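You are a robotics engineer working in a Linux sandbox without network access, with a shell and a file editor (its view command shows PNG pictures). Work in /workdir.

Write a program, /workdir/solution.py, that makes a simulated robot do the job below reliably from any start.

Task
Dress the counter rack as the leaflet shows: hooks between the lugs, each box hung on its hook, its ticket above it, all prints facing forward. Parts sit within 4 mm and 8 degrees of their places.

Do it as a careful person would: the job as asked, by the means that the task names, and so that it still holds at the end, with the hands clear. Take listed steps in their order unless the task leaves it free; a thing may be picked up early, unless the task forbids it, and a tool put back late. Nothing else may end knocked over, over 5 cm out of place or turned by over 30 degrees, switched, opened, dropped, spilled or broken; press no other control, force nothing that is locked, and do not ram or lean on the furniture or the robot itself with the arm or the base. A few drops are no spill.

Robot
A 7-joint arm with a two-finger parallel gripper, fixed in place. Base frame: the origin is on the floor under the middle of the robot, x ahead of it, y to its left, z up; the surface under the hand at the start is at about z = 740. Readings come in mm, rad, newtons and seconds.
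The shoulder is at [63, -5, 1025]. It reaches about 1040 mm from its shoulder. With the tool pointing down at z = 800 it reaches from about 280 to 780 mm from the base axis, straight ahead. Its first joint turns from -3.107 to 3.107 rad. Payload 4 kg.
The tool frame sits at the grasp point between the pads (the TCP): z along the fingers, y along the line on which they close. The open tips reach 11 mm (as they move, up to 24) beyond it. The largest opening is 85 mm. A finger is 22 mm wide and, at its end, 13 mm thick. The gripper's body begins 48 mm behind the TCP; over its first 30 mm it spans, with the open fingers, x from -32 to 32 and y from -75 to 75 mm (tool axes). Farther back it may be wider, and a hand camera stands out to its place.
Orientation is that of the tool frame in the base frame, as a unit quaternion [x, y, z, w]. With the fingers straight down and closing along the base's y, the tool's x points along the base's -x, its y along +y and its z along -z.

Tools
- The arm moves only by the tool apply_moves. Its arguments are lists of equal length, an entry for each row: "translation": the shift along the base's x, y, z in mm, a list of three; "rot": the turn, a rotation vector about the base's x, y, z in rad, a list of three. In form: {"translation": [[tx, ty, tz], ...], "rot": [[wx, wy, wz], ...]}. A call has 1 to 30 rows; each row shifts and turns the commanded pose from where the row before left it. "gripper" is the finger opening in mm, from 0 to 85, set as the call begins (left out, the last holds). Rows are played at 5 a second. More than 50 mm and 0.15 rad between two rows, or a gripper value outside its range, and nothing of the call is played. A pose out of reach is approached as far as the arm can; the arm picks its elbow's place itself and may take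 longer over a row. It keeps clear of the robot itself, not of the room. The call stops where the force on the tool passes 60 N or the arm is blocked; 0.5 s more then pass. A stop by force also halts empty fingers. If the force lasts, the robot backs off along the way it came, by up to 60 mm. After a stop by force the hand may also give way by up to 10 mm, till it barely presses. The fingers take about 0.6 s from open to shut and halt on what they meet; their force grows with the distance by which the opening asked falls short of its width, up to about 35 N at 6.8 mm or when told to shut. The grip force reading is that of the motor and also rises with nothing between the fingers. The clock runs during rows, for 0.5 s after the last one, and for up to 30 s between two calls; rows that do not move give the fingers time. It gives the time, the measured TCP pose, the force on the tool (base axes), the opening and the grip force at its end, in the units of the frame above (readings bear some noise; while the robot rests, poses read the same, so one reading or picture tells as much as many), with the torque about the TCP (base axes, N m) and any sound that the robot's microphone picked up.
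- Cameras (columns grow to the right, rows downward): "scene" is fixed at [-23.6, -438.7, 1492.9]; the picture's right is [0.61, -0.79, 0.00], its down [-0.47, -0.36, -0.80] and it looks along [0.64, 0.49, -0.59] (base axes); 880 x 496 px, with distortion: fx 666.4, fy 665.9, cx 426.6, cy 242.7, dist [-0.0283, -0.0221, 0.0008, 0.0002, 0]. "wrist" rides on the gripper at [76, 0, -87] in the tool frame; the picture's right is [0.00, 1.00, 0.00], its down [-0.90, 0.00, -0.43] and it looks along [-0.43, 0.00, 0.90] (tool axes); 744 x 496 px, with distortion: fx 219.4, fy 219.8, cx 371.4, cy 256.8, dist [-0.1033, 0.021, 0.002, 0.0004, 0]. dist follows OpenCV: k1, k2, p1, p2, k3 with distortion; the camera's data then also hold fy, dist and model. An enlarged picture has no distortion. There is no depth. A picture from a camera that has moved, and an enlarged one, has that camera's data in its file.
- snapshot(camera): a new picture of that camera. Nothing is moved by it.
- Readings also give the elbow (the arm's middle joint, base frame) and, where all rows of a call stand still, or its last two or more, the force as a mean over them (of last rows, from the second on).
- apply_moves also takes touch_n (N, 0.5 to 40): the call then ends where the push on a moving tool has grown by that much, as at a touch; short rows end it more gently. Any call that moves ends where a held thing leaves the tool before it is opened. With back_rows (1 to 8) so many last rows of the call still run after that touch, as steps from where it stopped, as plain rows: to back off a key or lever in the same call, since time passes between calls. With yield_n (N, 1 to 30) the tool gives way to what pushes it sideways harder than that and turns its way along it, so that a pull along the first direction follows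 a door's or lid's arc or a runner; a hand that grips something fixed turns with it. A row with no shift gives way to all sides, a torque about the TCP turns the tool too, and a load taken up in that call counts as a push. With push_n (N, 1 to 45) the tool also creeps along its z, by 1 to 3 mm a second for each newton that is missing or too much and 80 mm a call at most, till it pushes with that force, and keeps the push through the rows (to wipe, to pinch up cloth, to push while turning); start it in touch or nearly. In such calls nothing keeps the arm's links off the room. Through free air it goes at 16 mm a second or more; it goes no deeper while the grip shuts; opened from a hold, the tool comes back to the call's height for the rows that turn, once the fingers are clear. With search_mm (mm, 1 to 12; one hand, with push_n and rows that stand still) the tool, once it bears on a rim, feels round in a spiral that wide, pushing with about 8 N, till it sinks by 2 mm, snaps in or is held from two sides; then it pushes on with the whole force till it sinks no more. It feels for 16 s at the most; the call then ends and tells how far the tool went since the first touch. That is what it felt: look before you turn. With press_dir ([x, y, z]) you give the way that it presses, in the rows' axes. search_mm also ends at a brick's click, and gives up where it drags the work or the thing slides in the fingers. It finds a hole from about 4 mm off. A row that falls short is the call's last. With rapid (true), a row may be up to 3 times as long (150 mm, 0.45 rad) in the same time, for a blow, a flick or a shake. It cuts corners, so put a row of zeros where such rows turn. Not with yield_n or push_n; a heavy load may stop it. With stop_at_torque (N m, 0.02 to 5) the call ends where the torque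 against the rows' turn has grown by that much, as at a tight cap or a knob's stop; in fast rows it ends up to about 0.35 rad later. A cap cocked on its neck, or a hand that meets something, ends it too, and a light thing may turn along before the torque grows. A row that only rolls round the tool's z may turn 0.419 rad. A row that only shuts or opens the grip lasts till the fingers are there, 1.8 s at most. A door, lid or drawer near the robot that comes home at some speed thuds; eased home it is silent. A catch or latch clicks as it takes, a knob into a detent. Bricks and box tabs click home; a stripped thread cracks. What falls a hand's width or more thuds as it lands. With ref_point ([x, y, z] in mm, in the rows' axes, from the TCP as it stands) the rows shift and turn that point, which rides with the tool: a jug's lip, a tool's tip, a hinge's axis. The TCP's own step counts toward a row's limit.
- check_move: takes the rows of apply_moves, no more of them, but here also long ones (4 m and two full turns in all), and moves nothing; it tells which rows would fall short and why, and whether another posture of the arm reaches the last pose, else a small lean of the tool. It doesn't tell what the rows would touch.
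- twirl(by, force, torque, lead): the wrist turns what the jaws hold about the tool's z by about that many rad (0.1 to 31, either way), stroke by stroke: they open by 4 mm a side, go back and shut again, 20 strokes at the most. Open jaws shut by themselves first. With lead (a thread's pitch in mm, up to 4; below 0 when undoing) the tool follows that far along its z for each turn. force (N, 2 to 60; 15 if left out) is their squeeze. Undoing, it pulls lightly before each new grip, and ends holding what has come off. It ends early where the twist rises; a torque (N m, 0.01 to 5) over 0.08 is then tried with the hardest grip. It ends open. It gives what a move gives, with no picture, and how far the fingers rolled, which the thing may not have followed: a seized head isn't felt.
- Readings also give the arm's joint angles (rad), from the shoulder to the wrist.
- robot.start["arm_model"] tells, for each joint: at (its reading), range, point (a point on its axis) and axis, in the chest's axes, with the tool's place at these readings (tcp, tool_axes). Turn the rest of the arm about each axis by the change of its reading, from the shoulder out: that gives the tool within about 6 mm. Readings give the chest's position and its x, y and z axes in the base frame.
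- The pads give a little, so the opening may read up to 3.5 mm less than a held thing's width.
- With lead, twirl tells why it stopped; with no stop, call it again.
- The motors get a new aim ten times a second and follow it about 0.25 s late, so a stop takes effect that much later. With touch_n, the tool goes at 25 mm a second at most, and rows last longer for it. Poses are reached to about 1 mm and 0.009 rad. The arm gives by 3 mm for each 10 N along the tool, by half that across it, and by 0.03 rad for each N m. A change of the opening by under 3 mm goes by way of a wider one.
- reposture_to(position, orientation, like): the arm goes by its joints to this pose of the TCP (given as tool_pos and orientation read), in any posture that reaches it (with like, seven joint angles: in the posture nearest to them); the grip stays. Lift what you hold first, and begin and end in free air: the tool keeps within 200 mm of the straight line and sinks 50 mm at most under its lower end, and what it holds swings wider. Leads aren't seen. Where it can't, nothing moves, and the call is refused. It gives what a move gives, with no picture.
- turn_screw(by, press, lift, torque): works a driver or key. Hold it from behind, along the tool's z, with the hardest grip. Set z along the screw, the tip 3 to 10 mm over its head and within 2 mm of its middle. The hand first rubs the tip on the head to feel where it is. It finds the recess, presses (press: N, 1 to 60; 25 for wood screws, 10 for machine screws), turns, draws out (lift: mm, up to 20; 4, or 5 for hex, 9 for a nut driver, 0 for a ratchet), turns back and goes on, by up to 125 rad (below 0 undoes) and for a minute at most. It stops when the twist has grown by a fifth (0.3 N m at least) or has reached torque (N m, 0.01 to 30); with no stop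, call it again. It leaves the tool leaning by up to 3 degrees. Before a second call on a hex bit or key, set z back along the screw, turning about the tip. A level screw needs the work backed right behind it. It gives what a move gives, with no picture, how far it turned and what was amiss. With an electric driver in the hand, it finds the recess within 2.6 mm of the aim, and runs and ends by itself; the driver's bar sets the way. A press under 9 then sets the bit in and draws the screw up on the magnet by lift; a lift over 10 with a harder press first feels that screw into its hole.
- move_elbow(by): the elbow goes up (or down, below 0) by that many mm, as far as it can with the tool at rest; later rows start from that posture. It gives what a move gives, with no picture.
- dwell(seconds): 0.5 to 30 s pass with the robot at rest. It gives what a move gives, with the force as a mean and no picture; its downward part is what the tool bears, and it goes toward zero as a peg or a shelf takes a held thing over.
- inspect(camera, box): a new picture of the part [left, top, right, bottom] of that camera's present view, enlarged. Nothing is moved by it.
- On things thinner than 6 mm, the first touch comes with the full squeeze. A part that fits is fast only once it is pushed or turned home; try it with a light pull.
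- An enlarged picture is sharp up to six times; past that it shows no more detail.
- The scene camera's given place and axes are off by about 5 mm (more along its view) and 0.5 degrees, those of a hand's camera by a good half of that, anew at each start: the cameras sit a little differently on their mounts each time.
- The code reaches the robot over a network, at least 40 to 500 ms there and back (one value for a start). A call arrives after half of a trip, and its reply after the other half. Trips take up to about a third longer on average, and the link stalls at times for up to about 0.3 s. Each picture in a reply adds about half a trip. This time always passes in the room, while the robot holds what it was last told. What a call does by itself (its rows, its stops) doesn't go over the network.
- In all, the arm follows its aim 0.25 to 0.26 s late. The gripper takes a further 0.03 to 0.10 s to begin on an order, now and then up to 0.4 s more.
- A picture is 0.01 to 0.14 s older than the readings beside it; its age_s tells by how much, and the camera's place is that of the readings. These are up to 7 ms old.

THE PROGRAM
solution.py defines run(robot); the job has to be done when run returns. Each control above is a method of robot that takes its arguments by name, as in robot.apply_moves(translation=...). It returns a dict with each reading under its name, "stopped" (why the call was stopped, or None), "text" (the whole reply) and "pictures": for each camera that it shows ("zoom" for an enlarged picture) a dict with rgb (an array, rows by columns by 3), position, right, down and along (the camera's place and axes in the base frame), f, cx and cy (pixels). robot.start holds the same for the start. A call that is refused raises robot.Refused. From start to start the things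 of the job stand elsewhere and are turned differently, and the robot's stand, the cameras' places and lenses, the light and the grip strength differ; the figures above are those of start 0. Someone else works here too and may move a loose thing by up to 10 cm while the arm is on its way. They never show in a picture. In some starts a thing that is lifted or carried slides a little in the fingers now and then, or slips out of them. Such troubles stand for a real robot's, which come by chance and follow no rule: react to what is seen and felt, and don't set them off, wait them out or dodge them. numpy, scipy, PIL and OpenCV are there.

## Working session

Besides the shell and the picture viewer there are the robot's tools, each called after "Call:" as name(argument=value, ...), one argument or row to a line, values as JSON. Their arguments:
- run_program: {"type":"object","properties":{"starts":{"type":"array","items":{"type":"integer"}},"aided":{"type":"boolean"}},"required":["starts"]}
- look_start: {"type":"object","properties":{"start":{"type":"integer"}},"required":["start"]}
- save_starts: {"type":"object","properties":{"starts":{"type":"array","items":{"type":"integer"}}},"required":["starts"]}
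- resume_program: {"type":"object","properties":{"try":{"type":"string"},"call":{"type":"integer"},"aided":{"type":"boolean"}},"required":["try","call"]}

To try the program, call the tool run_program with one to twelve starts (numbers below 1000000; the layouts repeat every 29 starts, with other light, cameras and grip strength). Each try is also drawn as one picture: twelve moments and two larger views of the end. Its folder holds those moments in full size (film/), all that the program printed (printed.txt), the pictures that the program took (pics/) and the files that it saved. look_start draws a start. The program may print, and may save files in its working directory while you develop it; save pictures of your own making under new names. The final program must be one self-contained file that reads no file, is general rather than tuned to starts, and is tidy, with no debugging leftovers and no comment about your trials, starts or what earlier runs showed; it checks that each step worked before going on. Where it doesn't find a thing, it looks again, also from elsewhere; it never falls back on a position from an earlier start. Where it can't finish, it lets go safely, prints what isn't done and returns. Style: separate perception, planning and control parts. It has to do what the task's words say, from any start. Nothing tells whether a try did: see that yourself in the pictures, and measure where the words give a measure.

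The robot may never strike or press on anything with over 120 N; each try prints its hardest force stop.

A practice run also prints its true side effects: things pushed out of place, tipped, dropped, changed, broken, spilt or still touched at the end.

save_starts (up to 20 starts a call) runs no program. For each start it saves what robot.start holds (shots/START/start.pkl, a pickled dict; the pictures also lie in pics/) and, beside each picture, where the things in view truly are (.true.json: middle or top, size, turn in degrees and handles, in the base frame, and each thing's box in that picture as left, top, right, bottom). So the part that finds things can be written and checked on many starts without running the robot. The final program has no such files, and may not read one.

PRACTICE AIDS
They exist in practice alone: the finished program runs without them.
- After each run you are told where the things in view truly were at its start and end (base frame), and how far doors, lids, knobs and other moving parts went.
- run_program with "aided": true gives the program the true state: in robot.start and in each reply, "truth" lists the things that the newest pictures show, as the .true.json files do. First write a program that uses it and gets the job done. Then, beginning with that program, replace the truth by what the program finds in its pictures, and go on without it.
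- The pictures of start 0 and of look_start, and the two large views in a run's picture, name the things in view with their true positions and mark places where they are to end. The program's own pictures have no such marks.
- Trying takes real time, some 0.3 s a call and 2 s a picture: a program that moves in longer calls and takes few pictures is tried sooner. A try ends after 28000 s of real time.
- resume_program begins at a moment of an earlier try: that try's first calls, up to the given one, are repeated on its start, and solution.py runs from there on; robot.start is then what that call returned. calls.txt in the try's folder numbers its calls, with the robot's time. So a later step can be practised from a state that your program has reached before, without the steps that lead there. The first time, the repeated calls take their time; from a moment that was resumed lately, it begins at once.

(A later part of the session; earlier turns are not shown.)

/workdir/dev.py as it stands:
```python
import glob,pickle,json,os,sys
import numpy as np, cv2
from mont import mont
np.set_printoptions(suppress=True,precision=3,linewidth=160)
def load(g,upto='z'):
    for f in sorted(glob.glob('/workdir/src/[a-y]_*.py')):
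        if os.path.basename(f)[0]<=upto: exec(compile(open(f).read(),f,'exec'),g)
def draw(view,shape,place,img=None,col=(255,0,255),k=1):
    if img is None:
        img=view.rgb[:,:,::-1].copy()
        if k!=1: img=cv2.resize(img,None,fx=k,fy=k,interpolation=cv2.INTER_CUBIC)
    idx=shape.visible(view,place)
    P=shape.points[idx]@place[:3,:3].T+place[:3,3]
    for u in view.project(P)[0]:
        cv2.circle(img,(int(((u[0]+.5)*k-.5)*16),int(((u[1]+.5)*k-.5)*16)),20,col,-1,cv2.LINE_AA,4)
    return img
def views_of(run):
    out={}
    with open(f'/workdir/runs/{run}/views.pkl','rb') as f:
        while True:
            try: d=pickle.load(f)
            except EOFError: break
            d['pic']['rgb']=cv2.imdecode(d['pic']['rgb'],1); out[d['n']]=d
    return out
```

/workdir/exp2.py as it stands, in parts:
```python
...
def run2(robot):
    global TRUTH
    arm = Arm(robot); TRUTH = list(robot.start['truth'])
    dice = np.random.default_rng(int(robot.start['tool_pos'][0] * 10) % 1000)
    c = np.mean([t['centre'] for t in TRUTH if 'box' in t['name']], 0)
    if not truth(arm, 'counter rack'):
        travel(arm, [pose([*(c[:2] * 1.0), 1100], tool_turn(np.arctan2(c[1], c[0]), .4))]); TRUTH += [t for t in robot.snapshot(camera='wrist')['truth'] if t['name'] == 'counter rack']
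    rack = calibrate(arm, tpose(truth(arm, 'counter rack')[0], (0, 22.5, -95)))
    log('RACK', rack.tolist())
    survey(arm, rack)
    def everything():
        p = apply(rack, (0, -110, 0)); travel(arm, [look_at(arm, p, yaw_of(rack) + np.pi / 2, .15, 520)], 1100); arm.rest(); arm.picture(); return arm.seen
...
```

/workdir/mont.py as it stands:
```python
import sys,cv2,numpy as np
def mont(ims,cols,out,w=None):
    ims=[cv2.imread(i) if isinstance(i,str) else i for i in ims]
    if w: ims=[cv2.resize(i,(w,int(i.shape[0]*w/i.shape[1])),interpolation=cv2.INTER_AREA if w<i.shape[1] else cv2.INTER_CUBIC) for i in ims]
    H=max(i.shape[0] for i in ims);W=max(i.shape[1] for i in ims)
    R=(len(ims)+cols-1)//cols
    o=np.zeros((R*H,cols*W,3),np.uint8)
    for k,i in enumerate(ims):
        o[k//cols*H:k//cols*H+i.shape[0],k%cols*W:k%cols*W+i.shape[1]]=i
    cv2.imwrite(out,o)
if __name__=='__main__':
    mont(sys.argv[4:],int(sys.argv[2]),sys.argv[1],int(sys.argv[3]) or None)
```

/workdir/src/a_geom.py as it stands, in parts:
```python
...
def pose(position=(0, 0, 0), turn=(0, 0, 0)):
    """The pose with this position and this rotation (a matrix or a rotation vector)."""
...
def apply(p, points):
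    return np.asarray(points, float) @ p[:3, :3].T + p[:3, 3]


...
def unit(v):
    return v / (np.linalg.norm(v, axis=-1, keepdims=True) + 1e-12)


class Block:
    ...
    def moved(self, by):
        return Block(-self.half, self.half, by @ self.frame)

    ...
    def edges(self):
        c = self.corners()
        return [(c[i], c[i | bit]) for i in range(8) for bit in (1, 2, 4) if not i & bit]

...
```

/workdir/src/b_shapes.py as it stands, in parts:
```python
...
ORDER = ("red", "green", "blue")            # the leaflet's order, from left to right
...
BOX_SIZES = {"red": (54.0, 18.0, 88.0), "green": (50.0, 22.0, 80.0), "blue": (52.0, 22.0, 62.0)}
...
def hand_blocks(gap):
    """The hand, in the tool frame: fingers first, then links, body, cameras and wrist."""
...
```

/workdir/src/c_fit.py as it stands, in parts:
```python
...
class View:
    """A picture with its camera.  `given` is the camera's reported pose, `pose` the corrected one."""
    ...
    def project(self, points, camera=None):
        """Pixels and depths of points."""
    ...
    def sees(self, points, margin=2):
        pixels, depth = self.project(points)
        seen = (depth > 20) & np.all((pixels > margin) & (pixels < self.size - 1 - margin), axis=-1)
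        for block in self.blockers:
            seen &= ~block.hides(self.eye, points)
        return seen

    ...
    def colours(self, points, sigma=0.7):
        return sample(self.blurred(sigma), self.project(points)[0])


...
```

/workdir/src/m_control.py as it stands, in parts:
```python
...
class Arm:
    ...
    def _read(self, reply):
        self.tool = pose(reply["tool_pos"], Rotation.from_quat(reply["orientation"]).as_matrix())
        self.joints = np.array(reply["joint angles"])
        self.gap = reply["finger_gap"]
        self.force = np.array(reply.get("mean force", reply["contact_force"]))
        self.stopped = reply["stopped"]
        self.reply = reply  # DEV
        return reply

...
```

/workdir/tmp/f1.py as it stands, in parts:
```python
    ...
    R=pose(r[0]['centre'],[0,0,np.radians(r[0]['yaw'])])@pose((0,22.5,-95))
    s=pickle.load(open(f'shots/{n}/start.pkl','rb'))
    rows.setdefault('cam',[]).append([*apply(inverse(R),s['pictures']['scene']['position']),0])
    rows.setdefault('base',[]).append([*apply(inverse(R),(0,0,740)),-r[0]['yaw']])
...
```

View /workdir/tmp/m.jpg

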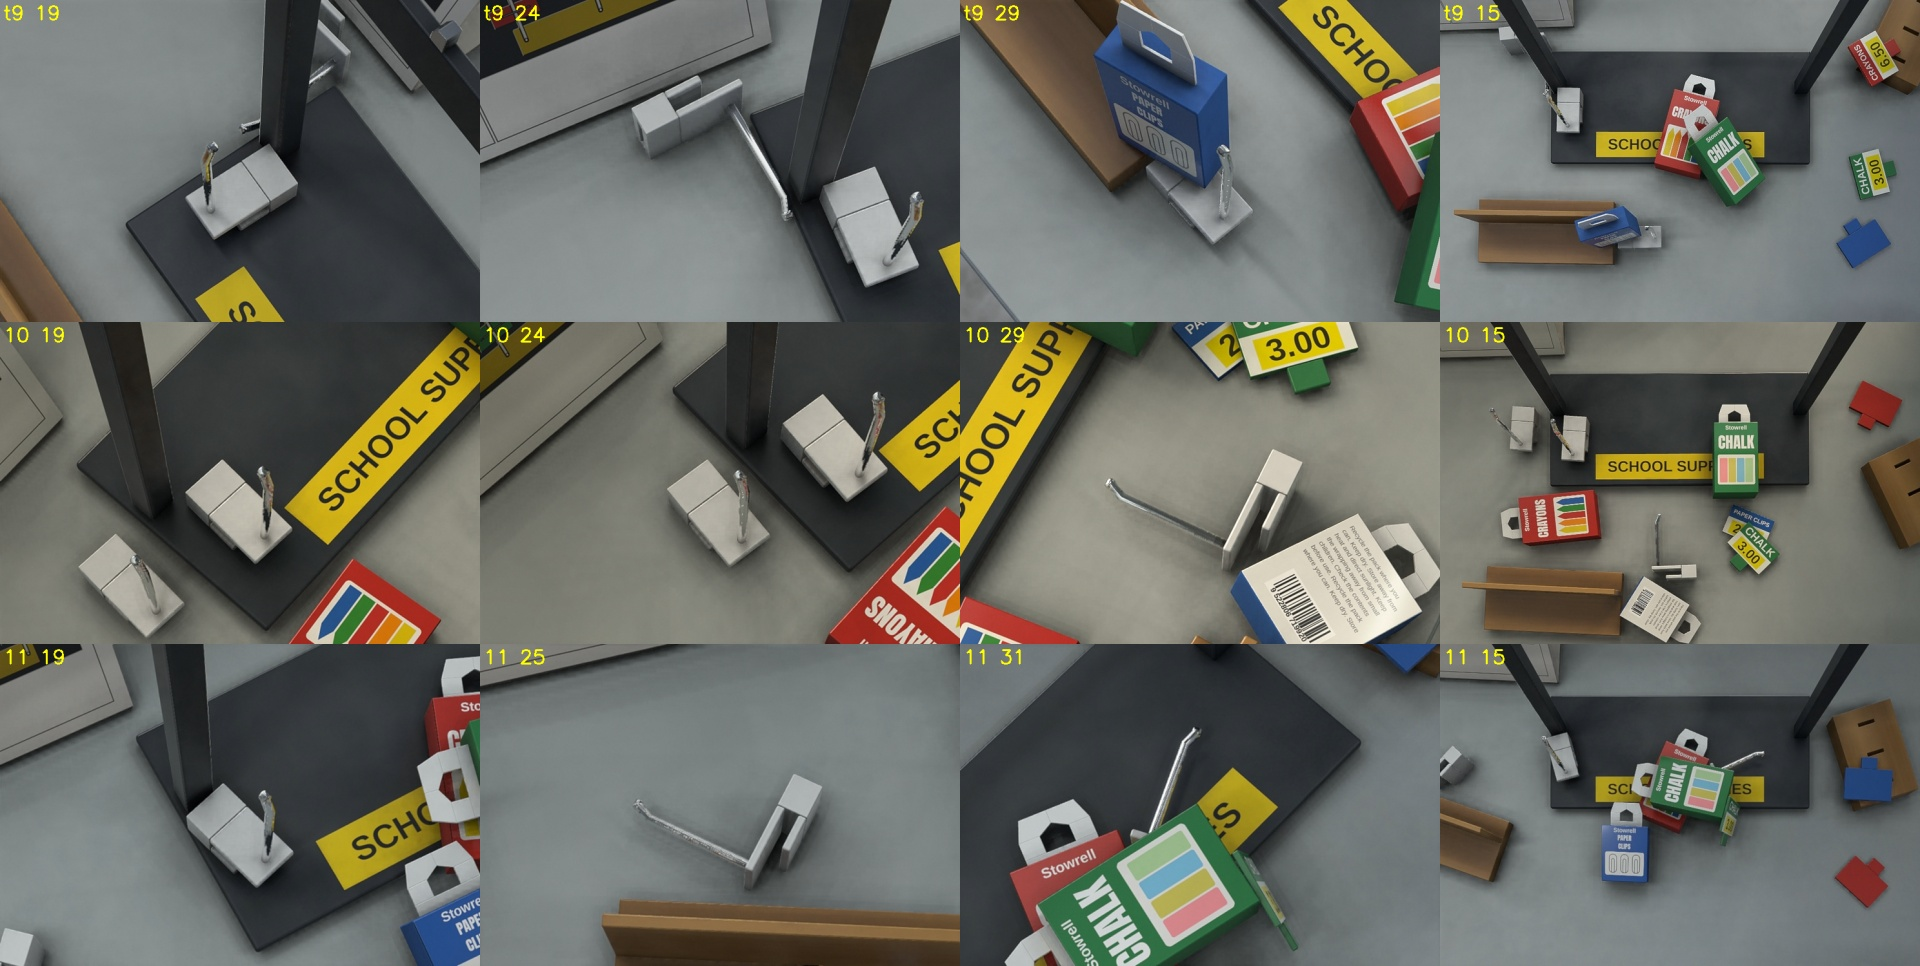

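```bash
cd /workdir && cat > tmp/f2.py <<'E'
import sys,re; sys.path.insert(0,'/workdir')
from dev import *; load(globals())
import colorsys
def tpose(t, local): return pose(t['centre'], [0, 0, np.radians(t['yaw'])]) @ pose(local)
for run in ['009_start0']+[f'010_start{i}' for i in (1,2,3,4,5,7,8)]+['013_start9','013_start10','013_start11']:
    V=views_of(run); acc={}
    rack=None
    for n in range(1,8):
        d=V[n]; 
        for t in d['truth']:
            if t['name']=='counter rack': rack=tpose(t,(0,22.5,-95))
    for n in range(1,7):
        d=V[n]; v=View(d['pic'],V[7]['correction']); v.blockers=[b.moved(d['tool']) for b in hand_blocks(85)[:5]]
        def add(k,P,N=None):
            P=np.array(P); ok=v.sees(P)
            if N is not None: ok&=(unit(v.eye-P)@N)>.4
            if ok.any(): acc.setdefault(k,[]).append(v.colours(P[ok],1.0))
        add('table',apply(rack,[(x,y,0) for x in range(-150,151,30) for y in (-110,-270,70)]))
        add('dark',apply(rack,[(x,-35,8) for x in range(-100,101,30)]))
        add('yellow',apply(rack,[(x,-80,8) for x in range(-90,91,30)]))
        for t in d['truth']:
            for c,name in zip(ORDER, ('crayon box', 'chalk box', 'paper clip box')):
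                if t['name']==name:
                    w,dd,h=BOX_SIZES[c]; p=tpose(t,(0,0,(h+26)/2-26))
                    for s in (-1,1): add(c,apply(p,[(s*w/2,0,-z) for z in (20,30,40)]),s*p[:3,0])
                    add(c,apply(p,[(x,0,0) for x in (-22,22)]))
                    add('back',apply(p,[(x,dd/2,-z) for z in (20,30,40) for x in (-20,20)]),p[:3,1])
            if t['name']=='display hook':
                p=tpose(t,(0,31.8,9)); add('hook',apply(p,[(0,-7.2,z) for z in (8,-8,-15)]),-p[:3,1]); add('hooktop',apply(p,[(x,y,17) for x in (-8,8) for y in (-4.7,4.7)]));add('wood',apply(p,[(x,-30,-46) for x in (-12,12)]))
    g=np.median(np.vstack(acc['table']),0); s=f'{run[-7:]} table {g.round()}'
    for k in ('dark','yellow','red','green','blue','wood','back','hook','hooktop'):
        if k in acc:
            c=np.median(np.vstack(acc[k]),0)/g; h,sa,va=colorsys.rgb_to_hsv(*c); s+=f' |{k[:5]} {h*360:.0f} {sa:.2f} {va:.2f}'
    print(s)
E
python3 tmp/f2.py; grep -B6 "left the tool" runs/010_start6/log.txt | cut -c1-200;  grep -B16 "left the tool" runs/010_start6/log.txt | grep swing | cut -c1-200; grep swing runs/010_start6/log.txt | sed -n 12,14p | cut -c1-200
```

```text
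_start0 table [123. 122. 114.] |dark 220 0.13 0.47 |yello 50 0.84 1.60 |red 3 0.74 0.63 |green 133 0.42 0.84 |blue 220 0.56 1.05 |wood 23 0.34 0.82 |hookt 276 0.02 1.66
_start1 table [106. 105. 100.] |dark 219 0.09 0.45 |yello 49 0.78 1.41 |red 2 0.68 1.04 |green 132 0.38 0.76 |blue 220 0.63 0.93 |wood 28 0.48 0.67 |back 355 0.03 1.13 |hookt 299 0.02 1.57
_start2 table [114. 115. 115.] |dark 220 0.06 0.50 |yello 48 0.75 1.45 |red 4 0.69 1.12 |green 137 0.32 0.77 |blue 218 0.56 0.91 |wood 26 0.41 0.73 |back 16 0.08 1.82 |hookt 1 0.02 1.62
_start3 table [135. 130. 125.] |dark 224 0.09 0.49 |yello 49 0.74 1.37 |red 3 0.70 1.10 |green 131 0.42 0.69 |blue 220 0.53 0.98 |wood 28 0.43 0.74 |back 27 0.07 0.83 |hookt 250 0.02 1.55
_start4 table [115. 117. 116.] |dark 222 0.11 0.47 |yello 49 0.80 1.52 |red 2 0.69 1.05 |green 133 0.39 0.75 |blue 219 0.57 0.94 |wood 31 0.26 0.70 |back 19 0.05 1.50 |hookt 350 0.03 1.48
_start5 table [108. 114. 117.] |dark 239 0.06 0.47 |yello 47 0.75 1.41 |red 2 0.64 1.11 |green 140 0.37 0.75 |blue 221 0.61 0.93 |wood 26 0.47 0.76 |back 340 0.03 1.18 |hook 13 0.07 1.00 |hookt 4 0.05 1.62
_start7 table [101. 110. 113.] |dark 232 0.05 0.49 |yello 48 0.73 1.38 |red 2 0.68 1.06 |green 134 0.45 0.72 |blue 219 0.61 0.91 |wood 28 0.43 0.85 |back 343 0.01 1.63 |hookt 8 0.03 1.48
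_start8 table [145. 152. 159.] |dark 224 0.11 0.46 |yello 50 0.80 1.46 |red 3 0.66 0.92 |green 140 0.43 0.84 |blue 218 0.57 0.97 |wood 31 0.44 0.61 |back 10 0.04 1.36 |hookt 13 0.04 1.36
_start9 table [117. 123. 123.] |dark 227 0.08 0.47 |yello 49 0.85 1.59 |red 3 0.74 0.78 |green 133 0.40 0.82 |blue 218 0.61 1.02 |wood 26 0.45 0.61 |back 301 0.01 0.95 |hookt 357 0.03 1.60
start10 table [125. 124. 112.] |dark 219 0.15 0.48 |yello 50 0.87 1.62 |red 3 0.71 1.19 |green 132 0.43 0.85 |blue 220 0.62 1.10 |wood 25 0.40 0.52 |back 19 0.05 1.83 |hookt 276 0.03 1.57
start11 table [112. 120. 121.] |dark 220 0.08 0.47 |yello 48 0.84 1.54 |red 3 0.69 1.19 |green 132 0.43 0.89 |blue 220 0.61 1.03 |wood 25 0.44 0.69 |hookt 6 0.04 1.67
  TRUE in hand [-9.09  0.01 21.06] at [564.0, 81.0, 797.0] -29.0 0 gap 53.1 t 199.8
    move t=201.8 at [564.   80.6 869.9] miss [ 0.  -0.7  0.1] 0.000 F [ 0.   0.6 -0.6] gap 53.1  
    picture 24 f=930.5
  red lifted pic 24 at [564.77  83.28 879.45] rot [  2.12   0.14 -29.11] support 0.46 n 132 x [0.11 1.02 1.78] [ 1.36 -0.14  0.16]
  TRUE in hand [-8.87  0.2  20.29] at [564.0, 80.0, 847.0] -29.0 0 gap 53.1 t 202.9
    move t=205.3 at [ 566.1   80.2 1061.9] miss [ 2.2 -0.3  1.9] 0.003 F [-0.7 -0.4 -0.7] gap 53.1  
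    swing t=208.3 at [ 500.5  260.6 1057.1] miss [ 32.61 -52.17  -2.9 ] 0.068 F [-1.2  2.5 -0.5] gap 0.0 [ 0.62  0.25  0.    1.59 -0.07  0.96  0.19] the held thing left the tool; the commanded pose is
    swing t=208.3 at [ 500.5  260.6 1057.1] miss [ 32.61 -52.17  -2.9 ] 0.068 F [-1.2  2.5 -0.5] gap 0.0 [ 0.62  0.25  0.    1.59 -0.07  0.96  0.19] the held thing left the tool; the commanded pose is
    swing t=165.7 at [ 649.4  237.3 1039.6] miss [ 0.17 -0.18 -0.4 ] 0.008 F [-0.4  0.2 -0.3] gap 26.2 [ 0.32  0.57  0.    1.16 -0.15  1.1   0.51] 
    swing t=184.3 at [ 564.9   76.  1040.3] miss [-0.13 -0.25  0.3 ] 0.001 F [ 0.1  0.5 -0.5] gap 45.2 [-0.06  0.36  0.    1.5  -0.38  1.13  1.26] 
    swing t=208.3 at [ 500.5  260.6 1057.1] miss [ 32.61 -52.17  -2.9 ] 0.068 F [-1.2  2.5 -0.5] gap 0.0 [ 0.62  0.25  0.    1.59 -0.07  0.96  0.19] the held thing left the tool; the commanded pose is
```

```bash
cd /workdir && cat > tmp/f3.py <<'E'
import sys,re; sys.path.insert(0,'/workdir')
from dev import *; load(globals())
ims=[]
for n in range(32):
    s=pickle.load(open(f'shots/{n}/start.pkl','rb')); v=View(s['pictures']['scene'])
    T=pose(s['tool_pos'],Rotation.from_quat(s['orientation']).as_matrix())
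    if not v.sees(apply(T,[(0,0,20),(0,0,-200)]),30).all(): continue
    c=v.project(apply(T,(0,0,-80)))[0]; k=4
    M=np.array([[k,0,300-k*c[0]],[0,k,300-k*c[1]]],float)
    img=cv2.warpAffine(v.rgb[:,:,::-1],M,(600,600),flags=cv2.INTER_CUBIC); img=(255*(img/255.)**.6).astype(np.uint8)
    for b in hand_blocks(85):
        for a,e in b.moved(T).edges():
            u=v.project(np.array([a,e]))[0]@M[:,:2].T+M[:,2]; cv2.line(img,tuple(u[0].astype(int)),tuple(u[1].astype(int)),(0,255,0),1)
    d=T[:3,:3].T@unit(v.eye-T[:3,3]); cv2.putText(img,f'{n} {d.round(1)}',(5,25),0,.8,(0,255,255),2); ims.append((abs(d[1])-abs(d[2]),img))
ims.sort(key=lambda a:-a[0]); print(len(ims)); mont([i for _,i in ims[:3]+ims[-1:]],4,'tmp/m.jpg',480)
E
python3 tmp/f3.py
```

```text
11
```

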